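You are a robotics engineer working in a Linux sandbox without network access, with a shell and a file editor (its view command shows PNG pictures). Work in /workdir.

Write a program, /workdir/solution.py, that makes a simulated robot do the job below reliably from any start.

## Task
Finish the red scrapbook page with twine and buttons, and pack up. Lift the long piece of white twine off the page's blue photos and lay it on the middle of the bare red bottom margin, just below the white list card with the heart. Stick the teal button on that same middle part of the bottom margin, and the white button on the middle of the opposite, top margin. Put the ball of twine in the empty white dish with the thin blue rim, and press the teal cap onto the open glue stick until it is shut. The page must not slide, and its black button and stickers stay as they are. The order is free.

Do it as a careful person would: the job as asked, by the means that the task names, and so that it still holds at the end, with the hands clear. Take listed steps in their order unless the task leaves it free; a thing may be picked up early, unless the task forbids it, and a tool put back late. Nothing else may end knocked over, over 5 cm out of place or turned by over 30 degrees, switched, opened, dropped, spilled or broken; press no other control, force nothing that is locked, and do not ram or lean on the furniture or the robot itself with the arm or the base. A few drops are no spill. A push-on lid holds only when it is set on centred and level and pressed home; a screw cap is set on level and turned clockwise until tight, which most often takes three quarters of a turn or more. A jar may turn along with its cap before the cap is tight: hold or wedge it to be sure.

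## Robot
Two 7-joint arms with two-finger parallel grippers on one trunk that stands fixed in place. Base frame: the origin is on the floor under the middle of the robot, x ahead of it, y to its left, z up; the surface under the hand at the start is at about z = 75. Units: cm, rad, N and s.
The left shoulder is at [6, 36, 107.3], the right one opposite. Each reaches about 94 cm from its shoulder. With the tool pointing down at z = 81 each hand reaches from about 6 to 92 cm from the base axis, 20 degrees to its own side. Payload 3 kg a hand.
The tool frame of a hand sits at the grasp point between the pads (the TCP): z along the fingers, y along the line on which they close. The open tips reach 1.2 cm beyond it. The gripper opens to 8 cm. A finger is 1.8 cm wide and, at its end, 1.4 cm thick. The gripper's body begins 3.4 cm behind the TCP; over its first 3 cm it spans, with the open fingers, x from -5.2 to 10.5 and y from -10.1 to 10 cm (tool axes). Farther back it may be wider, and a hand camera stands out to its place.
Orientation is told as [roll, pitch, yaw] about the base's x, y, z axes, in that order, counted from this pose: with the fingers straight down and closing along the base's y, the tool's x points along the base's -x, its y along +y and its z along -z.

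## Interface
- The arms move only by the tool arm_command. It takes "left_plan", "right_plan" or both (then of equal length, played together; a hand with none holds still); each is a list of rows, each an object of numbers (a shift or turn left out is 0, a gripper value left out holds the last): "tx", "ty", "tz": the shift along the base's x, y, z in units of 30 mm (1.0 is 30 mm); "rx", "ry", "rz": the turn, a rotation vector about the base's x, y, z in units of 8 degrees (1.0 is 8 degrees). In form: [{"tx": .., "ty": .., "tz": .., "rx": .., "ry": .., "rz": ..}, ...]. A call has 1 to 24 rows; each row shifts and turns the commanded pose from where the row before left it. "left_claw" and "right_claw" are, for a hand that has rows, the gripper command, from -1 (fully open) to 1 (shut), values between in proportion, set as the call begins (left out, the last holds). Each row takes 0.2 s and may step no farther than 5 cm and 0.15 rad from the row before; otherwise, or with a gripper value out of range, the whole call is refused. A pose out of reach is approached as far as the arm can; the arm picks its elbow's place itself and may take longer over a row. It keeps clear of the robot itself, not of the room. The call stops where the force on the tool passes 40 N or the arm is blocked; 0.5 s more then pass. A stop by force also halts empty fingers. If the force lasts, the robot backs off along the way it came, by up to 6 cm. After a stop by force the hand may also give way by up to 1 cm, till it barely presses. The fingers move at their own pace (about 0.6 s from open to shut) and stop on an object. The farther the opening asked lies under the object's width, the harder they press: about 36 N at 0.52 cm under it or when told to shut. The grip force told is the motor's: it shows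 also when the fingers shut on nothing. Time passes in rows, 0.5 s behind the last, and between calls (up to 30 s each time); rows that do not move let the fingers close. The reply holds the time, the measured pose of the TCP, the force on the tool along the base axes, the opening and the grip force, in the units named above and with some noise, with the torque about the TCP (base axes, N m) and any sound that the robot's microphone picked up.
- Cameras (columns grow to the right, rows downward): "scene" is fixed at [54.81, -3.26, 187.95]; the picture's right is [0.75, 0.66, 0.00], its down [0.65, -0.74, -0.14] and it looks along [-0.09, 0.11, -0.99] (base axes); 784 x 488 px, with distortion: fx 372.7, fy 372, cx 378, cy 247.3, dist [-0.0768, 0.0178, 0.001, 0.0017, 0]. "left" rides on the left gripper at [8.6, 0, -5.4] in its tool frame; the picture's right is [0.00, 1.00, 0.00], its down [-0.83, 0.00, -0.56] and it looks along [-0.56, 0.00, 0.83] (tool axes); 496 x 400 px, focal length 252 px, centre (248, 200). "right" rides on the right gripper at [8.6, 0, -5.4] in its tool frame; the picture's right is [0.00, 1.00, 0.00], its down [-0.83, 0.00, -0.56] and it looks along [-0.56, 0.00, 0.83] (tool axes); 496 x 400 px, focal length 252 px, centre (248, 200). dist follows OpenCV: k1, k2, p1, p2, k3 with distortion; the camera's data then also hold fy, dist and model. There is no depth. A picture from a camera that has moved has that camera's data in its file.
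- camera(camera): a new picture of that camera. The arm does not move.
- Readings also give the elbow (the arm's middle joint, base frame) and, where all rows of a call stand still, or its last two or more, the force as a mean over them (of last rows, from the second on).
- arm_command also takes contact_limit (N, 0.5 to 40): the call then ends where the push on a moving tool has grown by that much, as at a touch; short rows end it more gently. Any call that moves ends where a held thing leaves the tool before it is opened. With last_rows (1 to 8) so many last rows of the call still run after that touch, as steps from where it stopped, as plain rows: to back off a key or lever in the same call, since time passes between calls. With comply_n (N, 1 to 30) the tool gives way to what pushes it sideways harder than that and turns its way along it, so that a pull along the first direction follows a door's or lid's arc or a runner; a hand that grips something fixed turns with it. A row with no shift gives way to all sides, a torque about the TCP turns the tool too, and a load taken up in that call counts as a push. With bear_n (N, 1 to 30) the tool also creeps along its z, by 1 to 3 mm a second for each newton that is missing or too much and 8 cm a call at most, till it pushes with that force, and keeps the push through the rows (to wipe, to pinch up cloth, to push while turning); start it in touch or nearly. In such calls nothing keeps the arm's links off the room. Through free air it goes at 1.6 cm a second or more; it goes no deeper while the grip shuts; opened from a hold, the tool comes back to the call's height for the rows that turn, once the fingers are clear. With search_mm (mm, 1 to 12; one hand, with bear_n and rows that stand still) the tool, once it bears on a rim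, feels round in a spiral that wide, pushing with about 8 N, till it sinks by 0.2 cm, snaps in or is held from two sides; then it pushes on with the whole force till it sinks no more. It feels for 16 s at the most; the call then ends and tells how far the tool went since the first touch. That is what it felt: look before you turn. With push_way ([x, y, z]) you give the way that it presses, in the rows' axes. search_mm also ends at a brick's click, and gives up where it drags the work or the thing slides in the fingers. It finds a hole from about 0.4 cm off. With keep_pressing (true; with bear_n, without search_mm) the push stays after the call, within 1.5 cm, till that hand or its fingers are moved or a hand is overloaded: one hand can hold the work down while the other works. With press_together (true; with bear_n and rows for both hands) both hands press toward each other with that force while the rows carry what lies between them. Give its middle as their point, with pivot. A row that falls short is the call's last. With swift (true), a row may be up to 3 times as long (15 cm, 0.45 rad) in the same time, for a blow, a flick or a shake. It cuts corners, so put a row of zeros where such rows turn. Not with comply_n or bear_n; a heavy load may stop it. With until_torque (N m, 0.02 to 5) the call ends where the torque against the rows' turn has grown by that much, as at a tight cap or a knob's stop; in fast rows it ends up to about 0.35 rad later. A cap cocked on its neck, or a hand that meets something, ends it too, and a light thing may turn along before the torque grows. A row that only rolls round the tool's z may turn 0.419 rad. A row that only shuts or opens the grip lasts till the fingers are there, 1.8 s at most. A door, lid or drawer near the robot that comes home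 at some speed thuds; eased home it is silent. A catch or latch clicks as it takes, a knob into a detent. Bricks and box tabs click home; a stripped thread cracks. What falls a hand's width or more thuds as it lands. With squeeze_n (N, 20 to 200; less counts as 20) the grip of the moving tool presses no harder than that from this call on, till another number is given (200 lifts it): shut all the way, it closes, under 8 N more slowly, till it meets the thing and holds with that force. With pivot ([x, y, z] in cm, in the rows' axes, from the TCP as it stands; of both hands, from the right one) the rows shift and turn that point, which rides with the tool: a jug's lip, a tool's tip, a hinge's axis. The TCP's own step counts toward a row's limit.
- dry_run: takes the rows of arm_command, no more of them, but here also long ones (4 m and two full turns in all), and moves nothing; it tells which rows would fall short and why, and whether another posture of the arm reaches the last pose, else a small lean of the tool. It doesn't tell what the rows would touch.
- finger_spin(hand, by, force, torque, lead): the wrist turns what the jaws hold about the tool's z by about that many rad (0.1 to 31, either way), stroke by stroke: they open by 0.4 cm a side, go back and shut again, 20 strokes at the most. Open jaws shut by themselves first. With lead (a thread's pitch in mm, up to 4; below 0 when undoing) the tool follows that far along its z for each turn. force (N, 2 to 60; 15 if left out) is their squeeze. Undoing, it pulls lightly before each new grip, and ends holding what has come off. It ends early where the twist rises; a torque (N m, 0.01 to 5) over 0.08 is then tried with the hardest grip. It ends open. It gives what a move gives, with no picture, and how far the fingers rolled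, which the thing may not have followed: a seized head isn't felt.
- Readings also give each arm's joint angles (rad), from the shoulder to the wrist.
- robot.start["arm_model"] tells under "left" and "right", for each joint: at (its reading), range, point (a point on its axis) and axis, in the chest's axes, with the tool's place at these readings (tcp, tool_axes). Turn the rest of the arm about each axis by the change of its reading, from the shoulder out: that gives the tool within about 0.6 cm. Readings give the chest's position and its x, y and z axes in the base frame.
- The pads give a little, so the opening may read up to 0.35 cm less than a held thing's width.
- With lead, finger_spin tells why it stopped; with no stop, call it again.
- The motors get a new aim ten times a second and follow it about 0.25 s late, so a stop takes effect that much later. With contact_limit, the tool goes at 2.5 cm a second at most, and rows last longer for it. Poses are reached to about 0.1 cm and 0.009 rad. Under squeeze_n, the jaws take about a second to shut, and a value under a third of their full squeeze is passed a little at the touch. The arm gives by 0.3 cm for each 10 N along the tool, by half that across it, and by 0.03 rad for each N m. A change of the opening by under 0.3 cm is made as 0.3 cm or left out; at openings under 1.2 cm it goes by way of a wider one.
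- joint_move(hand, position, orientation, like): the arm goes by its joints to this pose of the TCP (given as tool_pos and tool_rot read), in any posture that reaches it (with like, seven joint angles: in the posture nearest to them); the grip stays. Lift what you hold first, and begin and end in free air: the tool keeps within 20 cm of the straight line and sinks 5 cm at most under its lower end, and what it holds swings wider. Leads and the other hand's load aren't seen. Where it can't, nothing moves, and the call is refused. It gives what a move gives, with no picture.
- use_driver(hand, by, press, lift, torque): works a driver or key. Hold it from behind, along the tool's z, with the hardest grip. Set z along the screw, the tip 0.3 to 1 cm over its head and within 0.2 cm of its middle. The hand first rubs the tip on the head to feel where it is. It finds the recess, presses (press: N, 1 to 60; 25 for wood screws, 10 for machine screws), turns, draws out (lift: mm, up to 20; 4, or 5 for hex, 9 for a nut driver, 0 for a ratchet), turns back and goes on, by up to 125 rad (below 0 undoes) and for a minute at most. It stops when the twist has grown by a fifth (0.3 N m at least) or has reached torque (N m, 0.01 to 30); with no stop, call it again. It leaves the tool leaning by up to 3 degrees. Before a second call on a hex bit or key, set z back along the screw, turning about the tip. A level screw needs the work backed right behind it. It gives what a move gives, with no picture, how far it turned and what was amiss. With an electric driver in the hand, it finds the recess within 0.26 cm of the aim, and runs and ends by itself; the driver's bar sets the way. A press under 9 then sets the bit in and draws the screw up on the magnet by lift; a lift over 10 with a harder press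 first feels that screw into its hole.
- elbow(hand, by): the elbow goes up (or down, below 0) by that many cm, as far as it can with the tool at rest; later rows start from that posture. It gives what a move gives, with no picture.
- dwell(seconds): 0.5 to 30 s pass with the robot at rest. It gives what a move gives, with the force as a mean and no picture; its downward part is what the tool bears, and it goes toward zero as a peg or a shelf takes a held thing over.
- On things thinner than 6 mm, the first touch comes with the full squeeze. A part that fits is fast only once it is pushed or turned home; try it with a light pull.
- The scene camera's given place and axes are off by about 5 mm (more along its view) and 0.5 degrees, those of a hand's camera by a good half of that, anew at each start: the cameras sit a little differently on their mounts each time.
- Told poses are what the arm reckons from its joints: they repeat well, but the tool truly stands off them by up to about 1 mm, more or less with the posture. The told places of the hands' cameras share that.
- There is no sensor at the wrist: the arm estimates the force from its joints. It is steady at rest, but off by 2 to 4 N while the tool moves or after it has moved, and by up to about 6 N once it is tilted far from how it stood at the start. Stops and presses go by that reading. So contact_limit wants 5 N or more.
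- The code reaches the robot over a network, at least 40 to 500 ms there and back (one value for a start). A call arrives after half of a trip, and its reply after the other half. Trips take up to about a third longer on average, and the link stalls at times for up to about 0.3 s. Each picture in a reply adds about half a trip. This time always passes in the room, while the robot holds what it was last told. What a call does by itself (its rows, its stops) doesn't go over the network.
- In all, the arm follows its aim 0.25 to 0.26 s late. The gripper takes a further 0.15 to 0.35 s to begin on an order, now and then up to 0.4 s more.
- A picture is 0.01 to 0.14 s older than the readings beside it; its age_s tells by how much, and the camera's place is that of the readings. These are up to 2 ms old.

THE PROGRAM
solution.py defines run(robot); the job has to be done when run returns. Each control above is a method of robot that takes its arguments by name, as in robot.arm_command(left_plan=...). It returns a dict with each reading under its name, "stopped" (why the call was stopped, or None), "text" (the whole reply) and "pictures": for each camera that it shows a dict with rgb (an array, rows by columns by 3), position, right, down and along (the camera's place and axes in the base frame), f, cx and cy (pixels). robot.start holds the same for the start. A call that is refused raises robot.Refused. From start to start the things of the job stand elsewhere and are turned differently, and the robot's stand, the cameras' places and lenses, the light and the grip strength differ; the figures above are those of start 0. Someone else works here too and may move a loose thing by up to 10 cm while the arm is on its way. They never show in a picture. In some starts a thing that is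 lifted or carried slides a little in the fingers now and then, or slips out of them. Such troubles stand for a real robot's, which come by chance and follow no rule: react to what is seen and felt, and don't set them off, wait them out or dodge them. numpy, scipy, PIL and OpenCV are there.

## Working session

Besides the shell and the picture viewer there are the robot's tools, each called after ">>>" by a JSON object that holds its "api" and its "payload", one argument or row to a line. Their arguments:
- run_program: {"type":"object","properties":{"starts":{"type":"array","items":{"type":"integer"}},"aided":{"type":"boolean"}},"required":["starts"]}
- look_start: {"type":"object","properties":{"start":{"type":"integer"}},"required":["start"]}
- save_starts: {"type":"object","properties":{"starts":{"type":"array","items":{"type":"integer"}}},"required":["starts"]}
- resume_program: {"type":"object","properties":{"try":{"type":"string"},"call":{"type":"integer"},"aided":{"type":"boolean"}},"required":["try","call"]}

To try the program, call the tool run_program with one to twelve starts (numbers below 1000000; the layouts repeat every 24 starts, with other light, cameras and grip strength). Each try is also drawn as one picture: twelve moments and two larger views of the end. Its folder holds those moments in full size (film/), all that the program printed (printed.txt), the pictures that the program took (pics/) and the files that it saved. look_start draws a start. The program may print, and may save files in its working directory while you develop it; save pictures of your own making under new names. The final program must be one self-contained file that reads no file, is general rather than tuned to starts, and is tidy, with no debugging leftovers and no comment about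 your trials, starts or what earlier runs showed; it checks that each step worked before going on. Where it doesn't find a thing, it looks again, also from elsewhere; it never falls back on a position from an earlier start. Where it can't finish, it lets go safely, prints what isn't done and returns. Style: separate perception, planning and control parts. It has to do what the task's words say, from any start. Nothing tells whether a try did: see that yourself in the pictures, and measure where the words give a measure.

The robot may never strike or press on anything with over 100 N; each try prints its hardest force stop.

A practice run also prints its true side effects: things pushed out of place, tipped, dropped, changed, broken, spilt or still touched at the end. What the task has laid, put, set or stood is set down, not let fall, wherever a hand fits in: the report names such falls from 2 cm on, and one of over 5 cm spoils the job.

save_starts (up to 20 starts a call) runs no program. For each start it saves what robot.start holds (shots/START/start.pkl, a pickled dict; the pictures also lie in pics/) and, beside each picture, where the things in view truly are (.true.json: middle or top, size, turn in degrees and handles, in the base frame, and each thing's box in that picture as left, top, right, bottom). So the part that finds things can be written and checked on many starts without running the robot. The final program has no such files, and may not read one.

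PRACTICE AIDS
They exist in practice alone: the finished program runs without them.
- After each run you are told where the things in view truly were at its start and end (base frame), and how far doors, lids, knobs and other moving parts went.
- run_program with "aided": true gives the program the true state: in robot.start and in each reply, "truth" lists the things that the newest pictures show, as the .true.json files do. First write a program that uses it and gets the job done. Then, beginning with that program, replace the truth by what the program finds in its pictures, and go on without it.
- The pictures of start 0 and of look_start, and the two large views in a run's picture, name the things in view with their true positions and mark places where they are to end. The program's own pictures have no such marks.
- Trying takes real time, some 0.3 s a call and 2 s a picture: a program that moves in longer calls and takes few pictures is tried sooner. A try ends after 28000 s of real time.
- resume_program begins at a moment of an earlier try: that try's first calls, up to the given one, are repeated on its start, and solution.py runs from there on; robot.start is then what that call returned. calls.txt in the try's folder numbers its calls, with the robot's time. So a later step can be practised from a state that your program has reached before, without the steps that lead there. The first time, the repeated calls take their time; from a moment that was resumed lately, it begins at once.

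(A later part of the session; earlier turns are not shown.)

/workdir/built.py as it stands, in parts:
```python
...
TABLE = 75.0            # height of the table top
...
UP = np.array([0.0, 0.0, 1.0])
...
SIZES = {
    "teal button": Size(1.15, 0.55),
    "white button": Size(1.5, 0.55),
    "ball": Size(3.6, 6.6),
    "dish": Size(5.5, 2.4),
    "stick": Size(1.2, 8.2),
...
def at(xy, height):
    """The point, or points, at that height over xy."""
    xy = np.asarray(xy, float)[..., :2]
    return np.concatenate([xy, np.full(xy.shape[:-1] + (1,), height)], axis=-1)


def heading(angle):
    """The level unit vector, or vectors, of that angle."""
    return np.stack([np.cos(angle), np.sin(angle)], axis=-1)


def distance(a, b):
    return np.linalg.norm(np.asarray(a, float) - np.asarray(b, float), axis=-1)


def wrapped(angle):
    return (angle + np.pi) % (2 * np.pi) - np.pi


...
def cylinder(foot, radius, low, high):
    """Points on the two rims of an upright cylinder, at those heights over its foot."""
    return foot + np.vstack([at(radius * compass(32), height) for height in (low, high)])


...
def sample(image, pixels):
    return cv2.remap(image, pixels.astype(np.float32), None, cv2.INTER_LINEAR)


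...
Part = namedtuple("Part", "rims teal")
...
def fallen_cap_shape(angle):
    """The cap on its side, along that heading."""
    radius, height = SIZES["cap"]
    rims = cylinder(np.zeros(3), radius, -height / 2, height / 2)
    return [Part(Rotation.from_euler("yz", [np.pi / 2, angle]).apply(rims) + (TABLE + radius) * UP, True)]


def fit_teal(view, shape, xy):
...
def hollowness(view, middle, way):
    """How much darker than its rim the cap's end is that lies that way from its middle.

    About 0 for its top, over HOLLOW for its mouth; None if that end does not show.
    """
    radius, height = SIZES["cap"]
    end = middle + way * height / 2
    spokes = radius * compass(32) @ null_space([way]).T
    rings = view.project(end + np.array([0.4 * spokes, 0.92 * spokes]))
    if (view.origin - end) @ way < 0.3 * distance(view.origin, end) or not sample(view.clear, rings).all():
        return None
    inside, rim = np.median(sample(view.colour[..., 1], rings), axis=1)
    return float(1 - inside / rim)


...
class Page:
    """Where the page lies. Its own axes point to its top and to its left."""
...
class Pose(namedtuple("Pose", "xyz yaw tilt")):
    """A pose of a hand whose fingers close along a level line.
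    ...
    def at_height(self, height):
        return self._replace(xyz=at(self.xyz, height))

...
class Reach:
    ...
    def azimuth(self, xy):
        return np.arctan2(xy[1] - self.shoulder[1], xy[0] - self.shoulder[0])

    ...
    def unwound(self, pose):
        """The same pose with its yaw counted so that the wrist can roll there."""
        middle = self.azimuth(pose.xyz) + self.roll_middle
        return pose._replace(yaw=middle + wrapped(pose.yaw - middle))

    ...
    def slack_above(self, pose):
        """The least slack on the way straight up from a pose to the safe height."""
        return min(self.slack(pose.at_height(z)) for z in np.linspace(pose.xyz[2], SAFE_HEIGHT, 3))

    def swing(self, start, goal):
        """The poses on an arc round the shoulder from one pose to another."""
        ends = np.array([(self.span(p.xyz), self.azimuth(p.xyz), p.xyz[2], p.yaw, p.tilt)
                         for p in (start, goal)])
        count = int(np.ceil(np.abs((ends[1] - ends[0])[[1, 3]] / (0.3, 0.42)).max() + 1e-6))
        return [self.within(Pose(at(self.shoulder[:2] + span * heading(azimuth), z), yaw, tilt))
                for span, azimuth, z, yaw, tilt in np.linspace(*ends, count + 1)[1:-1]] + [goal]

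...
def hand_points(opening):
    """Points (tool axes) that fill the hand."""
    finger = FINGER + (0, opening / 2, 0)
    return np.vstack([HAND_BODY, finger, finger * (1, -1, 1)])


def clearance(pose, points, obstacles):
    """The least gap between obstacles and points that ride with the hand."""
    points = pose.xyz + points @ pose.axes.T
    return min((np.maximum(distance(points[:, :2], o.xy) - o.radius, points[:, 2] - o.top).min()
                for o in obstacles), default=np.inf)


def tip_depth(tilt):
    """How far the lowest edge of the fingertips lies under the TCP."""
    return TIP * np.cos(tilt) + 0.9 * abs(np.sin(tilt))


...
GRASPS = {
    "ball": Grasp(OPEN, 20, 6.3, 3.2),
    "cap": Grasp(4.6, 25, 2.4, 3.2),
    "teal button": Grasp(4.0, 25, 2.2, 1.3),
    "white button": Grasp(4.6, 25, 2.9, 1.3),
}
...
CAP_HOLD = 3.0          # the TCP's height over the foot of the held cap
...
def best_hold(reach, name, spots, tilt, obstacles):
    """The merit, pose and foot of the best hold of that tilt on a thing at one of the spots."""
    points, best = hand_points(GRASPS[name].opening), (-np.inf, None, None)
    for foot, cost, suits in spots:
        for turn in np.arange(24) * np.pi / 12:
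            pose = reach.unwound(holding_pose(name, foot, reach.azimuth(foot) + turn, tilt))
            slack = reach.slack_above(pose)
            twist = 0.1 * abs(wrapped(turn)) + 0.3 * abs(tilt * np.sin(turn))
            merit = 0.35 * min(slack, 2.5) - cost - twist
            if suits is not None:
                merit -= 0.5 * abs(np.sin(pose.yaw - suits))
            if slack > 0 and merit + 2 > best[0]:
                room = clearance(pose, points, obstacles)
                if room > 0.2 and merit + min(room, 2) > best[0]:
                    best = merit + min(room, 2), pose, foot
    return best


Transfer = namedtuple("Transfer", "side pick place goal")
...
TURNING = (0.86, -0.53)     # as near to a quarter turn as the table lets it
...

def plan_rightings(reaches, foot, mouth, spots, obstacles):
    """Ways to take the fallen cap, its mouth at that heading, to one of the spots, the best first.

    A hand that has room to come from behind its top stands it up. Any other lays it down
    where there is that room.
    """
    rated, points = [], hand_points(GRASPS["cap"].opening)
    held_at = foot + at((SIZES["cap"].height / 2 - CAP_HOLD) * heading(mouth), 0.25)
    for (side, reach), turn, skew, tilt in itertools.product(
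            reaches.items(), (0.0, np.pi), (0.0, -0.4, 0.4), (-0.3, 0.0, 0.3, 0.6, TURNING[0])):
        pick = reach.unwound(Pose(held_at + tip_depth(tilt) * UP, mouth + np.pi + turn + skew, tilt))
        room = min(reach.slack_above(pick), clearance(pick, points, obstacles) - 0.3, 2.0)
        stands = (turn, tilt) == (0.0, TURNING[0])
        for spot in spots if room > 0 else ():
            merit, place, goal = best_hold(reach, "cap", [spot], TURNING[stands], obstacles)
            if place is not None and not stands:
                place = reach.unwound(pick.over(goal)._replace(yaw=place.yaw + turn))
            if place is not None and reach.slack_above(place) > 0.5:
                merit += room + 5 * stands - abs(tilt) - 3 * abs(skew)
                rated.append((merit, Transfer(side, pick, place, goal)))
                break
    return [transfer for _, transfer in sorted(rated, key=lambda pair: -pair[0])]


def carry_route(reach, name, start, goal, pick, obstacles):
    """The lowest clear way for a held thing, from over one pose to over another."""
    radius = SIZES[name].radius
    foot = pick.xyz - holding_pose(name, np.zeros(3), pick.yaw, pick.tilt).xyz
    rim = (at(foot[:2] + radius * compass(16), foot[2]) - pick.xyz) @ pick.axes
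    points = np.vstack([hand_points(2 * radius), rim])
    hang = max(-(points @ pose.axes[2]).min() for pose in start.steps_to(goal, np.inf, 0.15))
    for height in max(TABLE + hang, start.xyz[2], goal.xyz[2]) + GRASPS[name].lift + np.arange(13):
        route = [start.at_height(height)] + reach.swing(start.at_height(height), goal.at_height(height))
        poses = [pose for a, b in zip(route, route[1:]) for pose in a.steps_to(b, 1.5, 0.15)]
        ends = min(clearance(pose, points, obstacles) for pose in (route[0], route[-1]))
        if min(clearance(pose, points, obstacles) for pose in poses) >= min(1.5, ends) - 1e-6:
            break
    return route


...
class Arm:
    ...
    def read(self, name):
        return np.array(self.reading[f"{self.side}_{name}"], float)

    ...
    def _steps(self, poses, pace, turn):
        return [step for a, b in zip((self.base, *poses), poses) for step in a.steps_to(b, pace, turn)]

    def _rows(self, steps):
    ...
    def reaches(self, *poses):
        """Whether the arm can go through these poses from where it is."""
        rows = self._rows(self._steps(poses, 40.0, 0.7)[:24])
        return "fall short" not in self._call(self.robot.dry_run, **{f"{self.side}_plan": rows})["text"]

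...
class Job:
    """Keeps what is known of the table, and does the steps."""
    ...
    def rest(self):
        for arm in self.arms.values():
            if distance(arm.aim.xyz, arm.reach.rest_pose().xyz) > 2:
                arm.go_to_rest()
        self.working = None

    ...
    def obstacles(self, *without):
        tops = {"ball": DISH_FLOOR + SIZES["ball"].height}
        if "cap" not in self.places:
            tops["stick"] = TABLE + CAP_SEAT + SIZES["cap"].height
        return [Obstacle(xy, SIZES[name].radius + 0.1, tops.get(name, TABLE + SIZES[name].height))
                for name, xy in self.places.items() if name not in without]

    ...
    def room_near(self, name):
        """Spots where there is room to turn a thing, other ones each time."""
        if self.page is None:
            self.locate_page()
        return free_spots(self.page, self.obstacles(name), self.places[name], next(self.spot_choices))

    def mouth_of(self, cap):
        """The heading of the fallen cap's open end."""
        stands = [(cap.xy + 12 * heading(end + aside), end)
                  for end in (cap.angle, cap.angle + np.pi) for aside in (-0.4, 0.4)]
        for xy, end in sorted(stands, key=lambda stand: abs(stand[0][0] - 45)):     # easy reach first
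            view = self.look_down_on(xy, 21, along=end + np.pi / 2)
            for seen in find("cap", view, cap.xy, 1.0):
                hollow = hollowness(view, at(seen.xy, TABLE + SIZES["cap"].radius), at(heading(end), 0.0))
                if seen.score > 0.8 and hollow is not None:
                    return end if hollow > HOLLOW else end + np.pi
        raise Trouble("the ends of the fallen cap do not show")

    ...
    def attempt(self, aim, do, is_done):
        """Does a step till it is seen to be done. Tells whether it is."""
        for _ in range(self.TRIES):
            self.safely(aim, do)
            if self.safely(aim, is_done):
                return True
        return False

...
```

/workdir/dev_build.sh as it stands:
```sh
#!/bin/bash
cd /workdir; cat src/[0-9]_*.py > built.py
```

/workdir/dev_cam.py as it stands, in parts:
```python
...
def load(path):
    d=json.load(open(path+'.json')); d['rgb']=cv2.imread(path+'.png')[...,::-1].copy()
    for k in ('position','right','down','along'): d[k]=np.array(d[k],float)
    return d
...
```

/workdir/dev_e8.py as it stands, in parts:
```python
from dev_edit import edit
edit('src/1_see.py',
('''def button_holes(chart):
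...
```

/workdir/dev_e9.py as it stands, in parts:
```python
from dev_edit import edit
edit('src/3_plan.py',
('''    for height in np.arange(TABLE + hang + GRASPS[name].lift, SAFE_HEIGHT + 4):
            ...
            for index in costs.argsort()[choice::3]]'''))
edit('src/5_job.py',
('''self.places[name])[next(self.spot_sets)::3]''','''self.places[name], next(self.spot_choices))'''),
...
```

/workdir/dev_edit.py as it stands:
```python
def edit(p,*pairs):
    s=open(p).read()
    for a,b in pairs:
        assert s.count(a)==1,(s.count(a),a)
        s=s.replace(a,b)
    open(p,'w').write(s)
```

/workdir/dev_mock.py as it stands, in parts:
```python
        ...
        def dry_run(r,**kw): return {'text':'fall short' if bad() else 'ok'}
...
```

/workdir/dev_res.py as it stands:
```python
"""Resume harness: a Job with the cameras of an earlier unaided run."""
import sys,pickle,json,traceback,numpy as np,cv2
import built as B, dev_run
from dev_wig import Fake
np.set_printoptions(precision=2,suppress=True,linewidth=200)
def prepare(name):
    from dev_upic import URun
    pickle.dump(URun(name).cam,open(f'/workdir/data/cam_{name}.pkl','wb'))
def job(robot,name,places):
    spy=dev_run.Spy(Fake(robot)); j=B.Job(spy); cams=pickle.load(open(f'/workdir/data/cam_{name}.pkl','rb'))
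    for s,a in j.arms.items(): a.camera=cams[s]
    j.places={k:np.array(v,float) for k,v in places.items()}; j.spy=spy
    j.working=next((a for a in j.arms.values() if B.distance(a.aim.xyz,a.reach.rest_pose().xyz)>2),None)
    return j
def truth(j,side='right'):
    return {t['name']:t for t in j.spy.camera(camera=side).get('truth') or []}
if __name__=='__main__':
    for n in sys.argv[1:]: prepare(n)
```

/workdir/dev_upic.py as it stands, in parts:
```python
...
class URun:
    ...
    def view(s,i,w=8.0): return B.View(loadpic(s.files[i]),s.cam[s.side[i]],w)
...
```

```bash
cd /workdir && cat > dev_map.py <<'EOF'
import json, itertools, numpy as np
import built as B
def main(robot):
    j=B.Job(robot); j.rest(); out=[]
    for side,arm in j.arms.items():
        r=arm.reach
        for x,y,k,tilt in itertools.product((32.,37.,42.),np.arange(-40.,46.,10.),range(12),B.TURNING):
            if r.side*y<-22: continue
            foot=np.array([x,y,75.]); turn=B.wrapped(k*np.pi/6)
            pose=r.unwound(B.Pose(foot+(0,0,1.7 if tilt>0 else 3.0),r.azimuth(foot)+turn,tilt))
            slack=r.slack_above(pose)
            if slack<-3: continue
            up,over=arm.aim,pose.at_height(B.SAFE_HEIGHT)
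            rows=arm._rows(arm._steps([*r.swing(up,over),pose],40.,0.7)[:24])
            t=robot.dry_run(**{f'{side}_plan':rows})['text']
            out.append((side,x,float(y),k,tilt,float(slack),'fall short' not in t,t[:260]))
    json.dump(out,open('map.json','w')); print(len(out))
EOF
cat > solution.py <<'EOF'
import sys; sys.path.insert(0,'/workdir')
import dev_map
def run(robot): dev_map.main(robot)
EOF
```

```text
(no output)
```

>>> {"api": "run_program", "payload": {
  "starts": [0],
  "aided": true
}}

```text
start 0: the program ran to its end; ended at 78 s after 560 calls; force stops 0; side effects: none; picture: runs/048_start0/film.png
truly, at the start (base frame, cm): long piece of twine middle [67.8, -3.1, 75.5]; page bottom margin top [56.8, 5.4, 75.0], turned -95.0 degrees; self-adhesive button middle [47.9, -3.6, 75.3], turned -9.0 degrees; page top margin top [82.5, -0.4, 75.0], turned -95.0 degrees; self-adhesive button middle [40.6, 12.3, 75.3], turned 81.0 degrees; ball of twine middle [43.7, 24.4, 78.3], turned 23.0 degrees; bead dish middle [40.9, 46.6, 76.2], turned -70.0 degrees; glue stick middle [37.7, -15.9, 79.1], turned -59.0 degrees; self-adhesive button middle [67.0, -28.5, 75.3], turned -90.0 degrees; self-adhesive button middle [67.5, -33.5, 75.3], turned -65.0 degrees; card middle [76.0, -33.0, 75.0], turned -86.0 degrees; glue stick cap middle [42.0, -24.0, 76.7], turned -90.0 degrees; ticket booth sticker middle [68.3, -8.1, 75.6], turned -90.0 degrees; brown tape roll middle [68.7, 28.6, 75.3], turned -90.0 degrees; paper film frame middle [63.2, 35.6, 75.3], its own corners [[61.7, 36.1, 75.2], [62.1, 34.4, 75.2], [64.6, 35.1, 75.3], [64.2, 36.9, 75.3]], 100% lying open; film strip paper middle [59.3, 33.9, 75.0], its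 own corners [[56.6, 34.8, 75.0], [57.7, 31.6, 75.0], [62.0, 33.1, 75.0], [61.0, 36.3, 75.0]], 100% lying open
truly, at the end (base frame, cm): long piece of twine middle [67.8, -3.1, 75.5]; page bottom margin top [56.8, 5.4, 75.0], turned -95.0 degrees; self-adhesive button middle [47.9, -3.6, 75.3], turned -9.0 degrees; page top margin top [82.5, -0.4, 75.0], turned -95.0 degrees; self-adhesive button middle [40.6, 12.3, 75.3], turned 81.0 degrees; ball of twine middle [43.7, 24.4, 78.3], turned 23.0 degrees; bead dish middle [40.9, 46.6, 76.2], turned -70.0 degrees; glue stick middle [37.7, -15.9, 79.1], turned -59.0 degrees; paper word strip middle [56.0, 41.4, 75.1], its own corners [[55.8, 42.8, 75.1], [55.7, 40.0, 75.1], [56.2, 39.9, 75.1], [56.3, 42.8, 75.1]], 100% lying open; paper label middle [56.9, 40.8, 75.2], its own corners [[56.9, 42.2, 75.2], [56.4, 39.5, 75.2], [56.9, 39.3, 75.2], [57.4, 42.1, 75.2]], 100% lying open; card strip middle [58.0, -56.5, 75.0], turned -93.0 degrees; black paper offcut middle [56.6, 38.6, 75.0], its own corners [[52.5, 39.2, 75.0], [55.8, 35.1, 75.0], [60.4, 37.5, 75.0], [57.6, 42.7, 75.0]], 100% lying open; starry paper card middle [58.8, 42.6, 75.1], its own corners [[56.7, 46.1, 75.1], [56.3, 38.6, 75.1], [61.0, 39.1, 75.2], [61.2, 46.6, 75.2]], 100% lying open; small paper flag middle [57.4, 39.3, 75.2], its own corners [[57.0, 39.0, 75.2], [57.0, 38.9, 75.2], [57.8, 38.6, 75.2], [57.7, 40.7, 75.2]], 100% lying open; white tape roll middle [59.5, 41.8, 75.7], turned -90.0 degrees; paper ticket middle [59.5, 41.9, 75.2], its own corners [[57.6, 42.7, 75.2], [59.6, 39.7, 75.2], [61.4, 41.0, 75.3], [59.4, 44.0, 75.2]], 100% lying open
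558
```

```bash
cd /workdir && cp ckpt_040.py solution.py && python - <<'EOF'
import json,collections
m=json.load(open('runs/048_start0/map.json'))
d={(s,x,y,k,t):(sl,ok,tx) for s,x,y,k,t,sl,ok,tx in m}
# symbols: # both ok, ! model ok but real not, + real ok but model no, . neither
for s in ('right','left'):
  for t in (0.86,-0.53):
    print(s,t,'   x=32         x=37         x=42    (k: turn 0,30,...330)')
    for y in range(-40,46,10):
        row=[]
        for x in (32.,37.,42.):
            c=''
            for k in range(12):
                v=d.get((s,x,float(y),k,t))
                c+=' ' if v is None else ('#' if v[0]>0 and v[1] else '!' if v[0]>0 else '+' if v[1] else '.')
            row.append(c)
        if any(r.strip() for r in row): print('%4d'%y,' | '.join(row))
print(collections.Counter(v[2].split('(')[1][:60].split(':')[1] for v in d.values() if not v[1] and v[0]>0).most_common(8))
EOF
```

```text
right 0.86    x=32         x=37         x=42    (k: turn 0,30,...330)
 -40 ####     ### | ####     ### | ####     ###
 -30 ####     ### | ####     ### | ####     ###
 -20 ####     ### | ####     ### | ####     ###
 -10 ####     ### | ####     ### | ####     ###
   0 ####     ### | ####     ### | ####+    ###
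  10 ####+    ### | ####+    ### | ####+    ###
  20 .+!!+    ##+ |  .##+    ##. |   ##+    ## 
right -0.53    x=32         x=37         x=42    (k: turn 0,30,...330)
 -40    +###  +   |    ####  #   |    ####  #  
 -30    +###  +   |    ####  #   |    ####  #  
 -20    ####  #   |    ####  #   |    ####  #  
 -10    ####  #   |    ####  #   |   +####  #+ 
   0   +####  #+  |   +####  #+  |   +####  #+ 
  10   +####  #+  |   +####  #+  |   #####  ## 
  20   #####  ##  |  +#####  ##+ |  +#####  ##+
left 0.86    x=32         x=37         x=42    (k: turn 0,30,...330)
 -20 .+##+    !!+ |  .##+    ##. |   ##+    ## 
 -10 ####+    ### | ####+    ### | ####+    ###
   0 ####     ### | ####     ### | ####+    ###
  10 ####     ### | ####     ### | ####     ###
  20 ####     ### | ####     ### | ####     ###
  30 ####     ### | ####     ### | ####     ###
  40 ####     ### | ####     ### | ####     ###
left -0.53    x=32         x=37         x=42    (k: turn 0,30,...330)
 -20   ##!!!  ##  |  +###!!  ##+ |  +###!!  ##+
 -10   +###!  #+  |   +###!  #+  |   ####!  ## 
   0   +###!  #+  |   +###!  #+  |   +###!  #+ 
  10    ###!  #   |    ###!  #   |   +###!  #+ 
  20    ###!  #   |    ###!  #   |    ###!  #  
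  30    +##!  +   |    ###!  #   |    ###!  #  
  40    +##!  +   |    ###!  #   |    ###!  #  
[(' joint 2, 7 at its end ', 22), (' the arm would meet the other arm; short by 2.7 cm and', 1), (' the arm would meet the other arm; short by 4.9 cm and', 1), (' the arm would meet the other arm; short by 3.1 cm and', 1), (' the arm would meet the other arm; short by 3.3 cm and', 1), (' the arm would meet the other arm; short by 2.6 cm and', 1), (' the arm would meet the other arm; short by 3.0 cm and', 1), (' the arm would meet the other arm; short by 2.9 cm and', 1)]
```

```bash
cd /workdir && cat > dev_t7.py <<'EOF'
import built as B, numpy as np, pickle,sys
np.set_printoptions(precision=2,suppress=True)
class R: start=pickle.load(open('shots/0/start.pkl','rb'))
j=B.Job(R); j.page=B.Page((69.6,3),np.radians(-5))
pl={'cap':(40.5,-21.5),'stick':(37.7,-15.9)}
if len(sys.argv)>1: pl.update({'teal button':(47.9,-3.6),'white button':(40.6,12.3),'ball':(40.9,46.6),'dish':(40.9,46.6)})
j.places={k:np.array(v) for k,v in pl.items()}
for mouth in np.arange(8)*np.pi/4:
    spots=j.room_near('cap')
    if mouth<2: print([(tuple(s.foot[:2]),round(s.cost,2)) for s in spots[:5]])
    for t in B.plan_rightings(j.reaches,j.foot('cap'),mouth,spots,j.obstacles('cap'))[:2]:
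        r=j.reaches[t.side]; print('%.2f'%mouth,t.side,*['%s turn %.2f tilt %.2f |'%(p.xyz[:2],p.yaw-r.azimuth(p.xyz),p.tilt) for p in (t.pick,t.place)])
EOF
time python dev_t7.py; python dev_t7.py 1
```

```text
[((np.float64(42.0), np.float64(-30.0)), np.float64(0.26)), ((np.float64(42.0), np.float64(-35.0)), np.float64(0.41)), ((np.float64(37.0), np.float64(0.0)), np.float64(0.65)), ((np.float64(37.0), np.float64(5.0)), np.float64(0.8)), ((np.float64(37.0), np.float64(10.0)), np.float64(0.95))]
0.00 right [ 39.25 -21.5 ] turn 2.33 tilt -0.30 | [42. 15.] turn -1.05 tilt -0.30 |
0.00 right [ 39.25 -21.5 ] turn -0.81 tilt 0.30 | [42. 15.] turn 2.09 tilt 0.30 |
[((np.float64(37.0), np.float64(-30.0)), np.float64(0.28)), ((np.float64(37.0), np.float64(-35.0)), np.float64(0.42)), ((np.float64(32.0), np.float64(0.0)), np.float64(0.69)), ((np.float64(32.0), np.float64(5.0)), np.float64(0.83)), ((np.float64(32.0), np.float64(-5.0)), np.float64(0.96))]
0.79 left [ 39.62 -22.38] turn -1.31 tilt 0.86 | [32.  0.] turn 2.09 tilt -0.53 |
0.79 left [ 39.62 -22.38] turn -1.71 tilt 0.86 | [32.  0.] turn 2.09 tilt -0.53 |
[((np.float64(32.0), np.float64(-30.0)), np.float64(0.36)), ((np.float64(32.0), np.float64(-35.0)), np.float64(0.48)), ((np.float64(42.0), np.float64(5.0)), np.float64(0.8)), ((np.float64(42.0), np.float64(10.0)), np.float64(0.95)), ((np.float64(32.0), np.float64(10.0)), np.float64(0.98))]
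1.57 right [ 40.5  -22.75] turn -1.54 tilt 0.86 | [ 32. -30.] turn 2.09 tilt -0.53 |
1.57 left [ 40.5  -22.75] turn 2.61 tilt -0.30 | [42.  5.] turn 2.88 tilt -0.30 |
2.36 right [ 41.38 -22.38] turn -1.15 tilt 0.86 | [ 42. -30.] turn 2.88 tilt -0.53 |
2.36 right [ 41.38 -22.38] turn -1.55 tilt 0.86 | [ 42. -30.] turn 2.88 tilt -0.53 |
3.14 right [ 41.75 -21.5 ] turn -0.39 tilt 0.86 | [ 37. -30.] turn 3.14 tilt -0.53 |
3.14 right [ 41.75 -21.5 ] turn -0.79 tilt 0.86 | [ 37. -30.] turn 3.14 tilt -0.53 |
3.93 right [ 41.38 -20.62] turn -0.02 tilt 0.86 | [ 32. -30.] turn 2.09 tilt -0.53 |
3.93 left [ 41.38 -20.62] turn 1.40 tilt 0.86 | [42.  5.] turn 2.88 tilt -0.53 |
4.71 right [ 40.5  -20.25] turn -1.60 tilt 0.86 | [42. 20.] turn 1.83 tilt 0.86 |
4.71 right [ 40.5  -20.25] turn -1.60 tilt 0.60 | [42. 20.] turn 1.83 tilt 0.60 |
5.50 left [ 39.62 -20.62] turn 0.65 tilt 0.30 | [32. -5.] turn -1.57 tilt 0.30 |
5.50 right [ 39.62 -20.62] turn -0.81 tilt 0.30 | [37. 20.] turn 2.09 tilt 0.30 |
[((np.float64(42.0), np.float64(-30.0)), np.float64(0.26)), ((np.float64(42.0), np.float64(-35.0)), np.float64(0.41)), ((np.float64(32.0), np.float64(0.0)), np.float64(0.69)), ((np.float64(37.0), np.float64(0.0)), np.float64(1.36)), ((np.float64(37.0), np.float64(-5.0)), np.float64(1.46))]
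0.00 left [ 39.25 -21.5 ] turn 0.65 tilt 0.30 | [ 32. -10.] turn 1.57 tilt 0.30 |
0.00 left [ 39.25 -21.5 ] turn 0.65 tilt 0.60 | [ 32. -10.] turn 1.57 tilt 0.60 |
[((np.float64(37.0), np.float64(-30.0)), np.float64(0.28)), ((np.float64(37.0), np.float64(-35.0)), np.float64(0.42)), ((np.float64(32.0), np.float64(-5.0)), np.float64(0.96)), ((np.float64(42.0), np.float64(-25.0)), np.float64(1.41)), ((np.float64(37.0), np.float64(25.0)), np.float64(1.56))]
0.79 left [ 39.62 -22.38] turn -1.31 tilt 0.86 | [32. -5.] turn 2.62 tilt -0.53 |
0.79 left [ 39.62 -22.38] turn -1.71 tilt 0.86 | [32. -5.] turn 2.62 tilt -0.53 |
[((np.float64(32.0), np.float64(-30.0)), np.float64(0.36)), ((np.float64(32.0), np.float64(-35.0)), np.float64(0.48)), ((np.float64(32.0), np.float64(-25.0)), np.float64(1.3)), ((np.float64(32.0), np.float64(25.0)), np.float64(1.42)), ((np.float64(32.0), np.float64(30.0)), np.float64(1.57))]
1.57 right [ 40.5  -22.75] turn -1.54 tilt 0.86 | [ 32. -30.] turn 2.09 tilt -0.53 |
1.57 left [ 40.5  -22.75] turn 2.61 tilt -0.30 | [32. 25.] turn 2.62 tilt -0.30 |
2.36 right [ 41.38 -22.38] turn -1.15 tilt 0.86 | [ 42. -30.] turn 2.88 tilt -0.53 |
2.36 right [ 41.38 -22.38] turn -1.55 tilt 0.86 | [ 42. -30.] turn 2.88 tilt -0.53 |
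3.14 right [ 41.75 -21.5 ] turn -0.39 tilt 0.86 | [ 37. -30.] turn 3.14 tilt -0.53 |
3.14 right [ 41.75 -21.5 ] turn -0.79 tilt 0.86 | [ 37. -30.] turn 3.14 tilt -0.53 |
3.93 right [ 41.38 -20.62] turn -0.02 tilt 0.86 | [ 32. -30.] turn 2.09 tilt -0.53 |
3.93 left [ 41.38 -20.62] turn 1.40 tilt 0.86 | [32. 25.] turn 2.62 tilt -0.53 |
4.71 left [ 40.5  -20.25] turn -0.55 tilt 0.60 | [ 32. -10.] turn 1.57 tilt 0.60 |
4.71 left [ 40.5  -20.25] turn -0.95 tilt 0.60 | [ 32. -10.] turn 1.57 tilt 0.60 |
5.50 left [ 39.62 -20.62] turn 0.65 tilt 0.30 | [32. -5.] turn -1.57 tilt 0.30 |
5.50 left [ 39.62 -20.62] turn 0.65 tilt 0.60 | [32. -5.] turn -1.57 tilt 0.60 |
real	0m1.670s
user	0m1.778s
sys	0m0.036s
```

```bash
cd /workdir && python - <<'EOF'
from dev_edit import edit
edit('src/3_plan.py',
("            twist = 0.1 * abs(wrapped(turn)) + 0.3 * abs(tilt * np.sin(turn))\n",
 "            twist = (0.1 + max(-tilt, 0)) * abs(wrapped(turn)) + 0.3 * abs(tilt * np.sin(turn))\n"),
("""        for spot in spots if room > 0 else ():
""","""        for spot in (spot for spot in spots if room > 0 and reach.side * spot.foot[1] > -12):
"""))
edit('src/1_see.py',
("""    rims = cylinder(np.zeros(3), radius, -height / 2, height / 2)
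    return [Part(Rotation.from_euler("yz", [np.pi / 2, angle]).apply(rims) + (TABLE + radius) * UP, True)]
""","""    rims = cylinder(np.zeros(3), radius, -height / 2, height / 2)
    tipped = Rotation.from_euler("yz", [np.pi / 2, angle])
    return [Part(tipped.apply(rims) + (TABLE + radius) * UP, True)]
"""),
("""    if (view.origin - end) @ way < 0.3 * distance(view.origin, end) or not sample(view.clear, rings).all():
        return None
""","""    faces_camera = (view.origin - end) @ way > 0.3 * distance(view.origin, end)
    if not (faces_camera and sample(view.clear, rings).all()):
        return None
"""))
edit('src/5_job.py',
("""                hollow = hollowness(view, at(seen.xy, TABLE + SIZES["cap"].radius), at(heading(end), 0.0))
""","""                middle = at(seen.xy, TABLE + SIZES["cap"].radius)
                hollow = hollowness(view, middle, at(heading(end), 0.0))
"""))
EOF
./dev_build.sh; awk 'length>105' built.py; python dev_t7.py | grep -v np.fl; python dev_t7.py 1 | grep -v np.fl
```

```text
0.00 right [ 39.25 -21.5 ] turn -0.81 tilt 0.60 | [ 37. -20.] turn 1.57 tilt 0.60 |
0.00 right [ 39.25 -21.5 ] turn -0.81 tilt 0.86 | [ 37. -20.] turn 1.57 tilt 0.86 |
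0.79 left [ 39.62 -22.38] turn -1.31 tilt 0.86 | [32.  0.] turn -1.57 tilt -0.53 |
0.79 left [ 39.62 -22.38] turn -1.71 tilt 0.86 | [32.  0.] turn -1.57 tilt -0.53 |
1.57 right [ 40.5  -22.75] turn -1.54 tilt 0.86 | [ 32. -30.] turn 2.09 tilt -0.53 |
1.57 left [ 40.5  -22.75] turn 2.61 tilt -0.30 | [42.  5.] turn 2.88 tilt -0.30 |
2.36 right [ 41.38 -22.38] turn -1.15 tilt 0.86 | [ 42. -30.] turn 1.83 tilt -0.53 |
2.36 right [ 41.38 -22.38] turn -1.55 tilt 0.86 | [ 42. -30.] turn 1.83 tilt -0.53 |
3.14 right [ 41.75 -21.5 ] turn -0.39 tilt 0.86 | [ 37. -30.] turn 1.83 tilt -0.53 |
3.14 right [ 41.75 -21.5 ] turn -0.79 tilt 0.86 | [ 37. -30.] turn 1.83 tilt -0.53 |
3.93 right [ 41.38 -20.62] turn -0.02 tilt 0.86 | [ 32. -30.] turn 2.09 tilt -0.53 |
3.93 left [ 41.38 -20.62] turn 1.40 tilt 0.86 | [42.  5.] turn 1.57 tilt -0.53 |
4.71 right [ 40.5  -20.25] turn -1.60 tilt 0.86 | [ 37. -20.] turn 1.57 tilt 0.86 |
4.71 right [ 40.5  -20.25] turn -1.60 tilt 0.60 | [ 37. -20.] turn 1.57 tilt 0.60 |
5.50 left [ 39.62 -20.62] turn 0.65 tilt 0.30 | [32. -5.] turn -1.57 tilt 0.30 |
5.50 left [ 39.62 -20.62] turn 0.65 tilt 0.60 | [32. -5.] turn -1.57 tilt 0.60 |
0.00 left [ 39.25 -21.5 ] turn 0.65 tilt 0.30 | [ 32. -10.] turn 1.57 tilt 0.30 |
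0.00 left [ 39.25 -21.5 ] turn 0.65 tilt 0.60 | [ 32. -10.] turn 1.57 tilt 0.60 |
0.79 left [ 39.62 -22.38] turn -1.31 tilt 0.86 | [32. -5.] turn -1.31 tilt -0.53 |
0.79 left [ 39.62 -22.38] turn -1.71 tilt 0.86 | [32. -5.] turn -1.31 tilt -0.53 |
1.57 right [ 40.5  -22.75] turn -1.54 tilt 0.86 | [ 32. -30.] turn 2.09 tilt -0.53 |
1.57 left [ 40.5  -22.75] turn 2.61 tilt -0.30 | [32. 25.] turn 2.62 tilt -0.30 |
2.36 right [ 41.38 -22.38] turn -1.15 tilt 0.86 | [ 42. -30.] turn 1.83 tilt -0.53 |
2.36 right [ 41.38 -22.38] turn -1.55 tilt 0.86 | [ 42. -30.] turn 1.83 tilt -0.53 |
3.14 right [ 41.75 -21.5 ] turn -0.39 tilt 0.86 | [ 37. -30.] turn 1.83 tilt -0.53 |
3.14 right [ 41.75 -21.5 ] turn -0.79 tilt 0.86 | [ 37. -30.] turn 1.83 tilt -0.53 |
3.93 right [ 41.38 -20.62] turn -0.02 tilt 0.86 | [ 32. -30.] turn 2.09 tilt -0.53 |
3.93 left [ 41.38 -20.62] turn 1.40 tilt 0.86 | [32. 25.] turn 2.09 tilt -0.53 |
4.71 left [ 40.5  -20.25] turn -0.55 tilt 0.60 | [ 32. -10.] turn 1.57 tilt 0.60 |
4.71 left [ 40.5  -20.25] turn -0.95 tilt 0.60 | [ 32. -10.] turn 1.57 tilt 0.60 |
5.50 left [ 39.62 -20.62] turn 0.65 tilt 0.30 | [32. -5.] turn -1.57 tilt 0.30 |
5.50 left [ 39.62 -20.62] turn 0.65 tilt 0.60 | [32. -5.] turn -1.57 tilt 0.60 |
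```

```bash
cd /workdir && python - <<'EOF'
import re
s=open('src/3_plan.py').read()
a=s.index('def plan_rightings'); b=s.index('def carry_route')
new='''def plan_rightings(reaches, foot, mouth, spots, obstacles):
    """Ways to take the fallen cap, its mouth at that heading, to one of the spots, the best first.

    A hand that has room to come from behind its top stands it up. Any other lays it down
    where there is that room.
    """
    points = hand_points(GRASPS["cap"].opening)

    def hold(reach, xyz, way, turn=0.0, tilt=TURNING[0]):
        held_at = xyz + at((SIZES["cap"].height / 2 - CAP_HOLD) * heading(way), 0.25 + tip_depth(tilt))
        pose = reach.unwound(Pose(held_at, way + np.pi + turn, tilt))
        return min(reach.slack_above(pose), clearance(pose, points, obstacles) - 0.3, 2.0), pose, xyz

    roomy = [(spot.foot, way) for spot in spots[:8] for way in np.arange(12) * np.pi / 6
             if any(hold(reach, spot.foot, way)[0] == 2.0 for reach in reaches.values())]
    rated = []
    for (side, reach), turn, skew, tilt in itertools.product(
            reaches.items(), (0.0, np.pi), (0.0, -0.4, 0.4), (-0.3, 0.0, 0.3, 0.6, TURNING[0])):
        room, pick, _ = hold(reach, foot, mouth, turn + skew, tilt)
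        if room <= 0:
            continue
        if (turn, tilt) == (0.0, TURNING[0]):
            merit, place, goal = best_hold(reach, "cap", spots, TURNING[1], obstacles)
        else:
            lays = (hold(reach, xyz, way, turn, tilt) for xyz, way in roomy if reach.side * xyz[1] > -12)
            merit, (_, place, goal) = -5.0, next((lay for lay in lays if lay[0] == 2.0), (None,) * 3)
        if place is not None:
            rated.append((merit + room - abs(tilt) - 3 * abs(skew), Transfer(side, pick, place, goal)))
    return [transfer for _, transfer in sorted(rated, key=lambda pair: -pair[0])]


'''
open('src/3_plan.py','w').write(s[:a]+new+s[b:])
EOF
./dev_build.sh; awk 'length>105' built.py; time python dev_t7.py | grep -v np.fl; python dev_t7.py 1 | grep -v np.fl
```

```text
0.00 left [ 39.25 -21.5 ] turn 0.65 tilt 0.30 | [37.62  1.08] turn -1.26 tilt 0.30 |
0.00 right [ 39.25 -21.5 ] turn 2.33 tilt -0.30 | [38.08  4.38] turn -1.42 tilt -0.30 |
0.79 left [ 39.62 -22.38] turn -1.31 tilt 0.86 | [32.  0.] turn -1.57 tilt -0.53 |
0.79 left [ 39.62 -22.38] turn -1.71 tilt 0.86 | [32.  0.] turn -1.57 tilt -0.53 |
1.57 right [ 40.5  -22.75] turn -1.54 tilt 0.86 | [ 32. -30.] turn 2.09 tilt -0.53 |
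1.57 left [ 40.5  -22.75] turn 2.61 tilt -0.30 | [42.62  3.92] turn 2.81 tilt -0.30 |
2.36 right [ 41.38 -22.38] turn -1.15 tilt 0.86 | [ 42. -30.] turn 1.83 tilt -0.53 |
2.36 right [ 41.38 -22.38] turn -1.55 tilt 0.86 | [ 42. -30.] turn 1.83 tilt -0.53 |
3.14 right [ 41.75 -21.5 ] turn -0.39 tilt 0.86 | [ 37. -30.] turn 1.83 tilt -0.53 |
3.14 right [ 41.75 -21.5 ] turn -0.79 tilt 0.86 | [ 37. -30.] turn 1.83 tilt -0.53 |
3.93 right [ 41.38 -20.62] turn -0.02 tilt 0.86 | [ 32. -30.] turn 2.09 tilt -0.53 |
3.93 left [ 41.38 -20.62] turn 1.40 tilt 0.86 | [42.  5.] turn 1.57 tilt -0.53 |
4.71 left [ 40.5  -20.25] turn -0.55 tilt 0.60 | [37.62  1.08] turn -1.26 tilt 0.60 |
4.71 right [ 40.5  -20.25] turn -1.60 tilt 0.86 | [36.38  3.92] turn 0.13 tilt 0.86 |
5.50 right [ 39.62 -20.62] turn -1.21 tilt 0.86 | [30.92 -0.62] turn -0.43 tilt 0.86 |
5.50 right [ 39.62 -20.62] turn -1.21 tilt 0.60 | [30.92 -0.62] turn -0.43 tilt 0.60 |
0.00 left [ 39.25 -21.5 ] turn 0.65 tilt 0.30 | [32.62  1.08] turn -1.17 tilt 0.30 |
0.00 right [ 39.25 -21.5 ] turn 2.33 tilt -0.30 | [30.92 -0.62] turn 2.71 tilt -0.30 |
0.79 left [ 39.62 -22.38] turn -1.31 tilt 0.86 | [32. -5.] turn -1.31 tilt -0.53 |
0.79 left [ 39.62 -22.38] turn -1.71 tilt 0.86 | [32. -5.] turn -1.31 tilt -0.53 |
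1.57 right [ 40.5  -22.75] turn -1.54 tilt 0.86 | [ 32. -30.] turn 2.09 tilt -0.53 |
1.57 left [ 40.5  -22.75] turn 2.61 tilt -0.30 | [32.62 23.92] turn 2.52 tilt -0.30 |
2.36 right [ 41.38 -22.38] turn -1.15 tilt 0.86 | [ 42. -30.] turn 1.83 tilt -0.53 |
2.36 right [ 41.38 -22.38] turn -1.55 tilt 0.86 | [ 42. -30.] turn 1.83 tilt -0.53 |
3.14 right [ 41.75 -21.5 ] turn -0.39 tilt 0.86 | [ 37. -30.] turn 1.83 tilt -0.53 |
3.14 right [ 41.75 -21.5 ] turn -0.79 tilt 0.86 | [ 37. -30.] turn 1.83 tilt -0.53 |
3.93 right [ 41.38 -20.62] turn -0.02 tilt 0.86 | [ 32. -30.] turn 2.09 tilt -0.53 |
3.93 left [ 41.38 -20.62] turn 1.40 tilt 0.86 | [32. 25.] turn 2.09 tilt -0.53 |
4.71 left [ 40.5  -20.25] turn -0.55 tilt 0.60 | [30.92 -0.62] turn 1.50 tilt 0.60 |
4.71 right [ 40.5  -20.25] turn -1.60 tilt 0.86 | [30.92 -0.62] turn -0.43 tilt 0.86 |
5.50 right [ 39.62 -20.62] turn -1.21 tilt 0.60 | [31.38  3.92] turn 0.04 tilt 0.60 |
5.50 right [ 39.62 -20.62] turn -1.61 tilt 0.60 | [31.38  3.92] turn 0.04 tilt 0.60 |
real	0m1.396s
user	0m1.534s
sys	0m0.051s
```

```bash
cd /workdir && python - <<'EOF'
from dev_edit import edit
edit('src/3_plan.py',
("""tilt=TURNING[0]):
        held_at""","""tilt=TURNING[0]):
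        \"\"\"The room that a hand has to hold the cap as it lies there; its pose; and that place.\"\"\"
        held_at"""),
("way)[0] == 2.0 for","way)[0] > 1.5 for"),
("if lay[0] == 2.0)","if lay[0] > 1.5)"))
EOF
./dev_build.sh; awk 'length>105' built.py
cat > solution.py <<'EOF'
import sys; sys.path.insert(0,'/workdir')
from dev_res import *
def run(robot):
    j=job(robot,'040_168',{'cap':(42,-24),'stick':(37.7,-15.9)})
    print(j.attempt('shut',j.shut_stick,j.stick_is_shut)); j.rest()
EOF
```

```text
(no output)
```

>>> {"api": "resume_program", "payload": {
  "try": "040_start168",
  "call": 65
}}

```text
start 168: the program ran to its end; ended at 462 s after 172 calls; force stops 0; side effects: none; picture: runs/049_start168/film.png
truly, at the start (base frame, cm): long piece of twine middle [67.8, -3.1, 75.5]; page bottom margin top [56.8, 5.4, 75.0], turned -95.0 degrees; self-adhesive button middle [47.9, -3.6, 75.3], turned -9.0 degrees; page top margin top [82.5, -0.4, 75.0], turned -95.0 degrees; self-adhesive button middle [40.6, 12.3, 75.3], turned 81.0 degrees; ball of twine middle [43.7, 24.4, 78.3], turned 23.0 degrees; bead dish middle [40.9, 46.6, 76.2], turned -70.0 degrees; glue stick middle [37.7, -15.9, 79.1], turned -59.0 degrees; film strip paper middle [59.3, 33.9, 75.0], its own corners [[56.6, 34.8, 75.0], [57.7, 31.6, 75.0], [62.0, 33.1, 75.0], [61.0, 36.3, 75.0]], 100% lying open; paper camera middle [59.3, 36.2, 75.2], its own corners [[57.5, 38.4, 75.2], [56.4, 35.8, 75.2], [61.1, 33.9, 75.2], [62.2, 36.5, 75.3]], 100% lying open; paper clock face middle [59.5, 36.6, 75.1], its own corners [[58.1, 37.9, 75.1], [58.1, 35.1, 75.1], [61.0, 35.2, 75.2], [61.0, 38.1, 75.2]], 100% lying open; paper pennant middle [59.6, 36.7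, 75.2], its own corners [[58.3, 36.7, 75.2], [58.3, 36.5, 75.2], [61.4, 35.5, 75.3], [60.4, 38.1, 75.2]], 100% lying open; black paper offcut middle [56.6, 38.6, 75.0], its own corners [[52.5, 39.2, 75.0], [55.8, 35.1, 75.0], [60.4, 37.5, 75.0], [57.6, 42.7, 75.0]], 100% lying open; paper film frame middle [63.2, 35.6, 75.3], its own corners [[61.7, 36.1, 75.2], [62.1, 34.4, 75.2], [64.6, 35.1, 75.3], [64.2, 36.9, 75.3]], 100% lying open; small paper flag middle [57.4, 39.3, 75.2], its own corners [[57.0, 39.0, 75.2], [57.0, 38.9, 75.2], [57.8, 38.6, 75.2], [57.7, 40.7, 75.2]], 100% lying open; round paper tag middle [62.7, 37.9, 75.3], its own corners [[60.8, 39.8, 75.2], [60.7, 35.8, 75.3], [64.7, 36.0, 75.4], [64.7, 40.1, 75.3]], 100% lying open
truly, at the end (base frame, cm): long piece of twine middle [67.8, -3.1, 75.5]; page bottom margin top [56.8, 5.4, 75.0], turned -95.0 degrees; self-adhesive button middle [47.9, -3.6, 75.3], turned -9.0 degrees; page top margin top [82.5, -0.4, 75.0], turned -95.0 degrees; self-adhesive button middle [40.6, 12.3, 75.3], turned 81.0 degrees; ball of twine middle [41.0, 46.7, 79.1], turned 57.0 degrees; bead dish middle [40.9, 46.6, 76.2], turned -70.0 degrees; glue stick middle [37.6, -15.8, 79.1], turned -59.0 degrees; paper label middle [56.9, 40.8, 75.2], its own corners [[56.9, 42.2, 75.2], [56.4, 39.5, 75.2], [56.9, 39.3, 75.2], [57.4, 42.1, 75.2]], 100% lying open; card strip middle [58.0, -56.5, 75.0], turned -93.0 degrees; black paper offcut middle [56.6, 38.6, 75.0], its own corners [[52.5, 39.2, 75.0], [55.8, 35.1, 75.0], [60.4, 37.5, 75.0], [57.6, 42.7, 75.0]], 100% lying open; starry paper card middle [58.8, 42.6, 75.1], its own corners [[56.7, 46.1, 75.1], [56.3, 38.6, 75.1], [61.0, 39.1, 75.2], [61.2, 46.6, 75.2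]], 100% lying open; white tape roll middle [59.5, 41.8, 75.7], turned -90.0 degrees; paper ticket middle [59.5, 41.9, 75.2], its own corners [[57.6, 42.7, 75.2], [59.6, 39.7, 75.2], [61.4, 41.0, 75.3], [59.4, 44.0, 75.2]], 100% lying open; seat ticket middle [59.2, 41.1, 75.2], its own corners [[58.0, 43.3, 75.2], [58.6, 38.6, 75.2], [60.2, 38.9, 75.2], [60.1, 43.6, 75.2]], 100% lying open; paper camera middle [59.3, 36.2, 75.2], its own corners [[57.5, 38.4, 75.2], [56.4, 35.8, 75.2], [61.1, 33.9, 75.2], [62.2, 36.5, 75.3]], 100% lying open
To shut: the cap did not go over the neck of the stick.
In getting clear: the right hand was stopped in row 19 (right hand): the held thing left the tool; the commanded pose is now the measured one.
True
```

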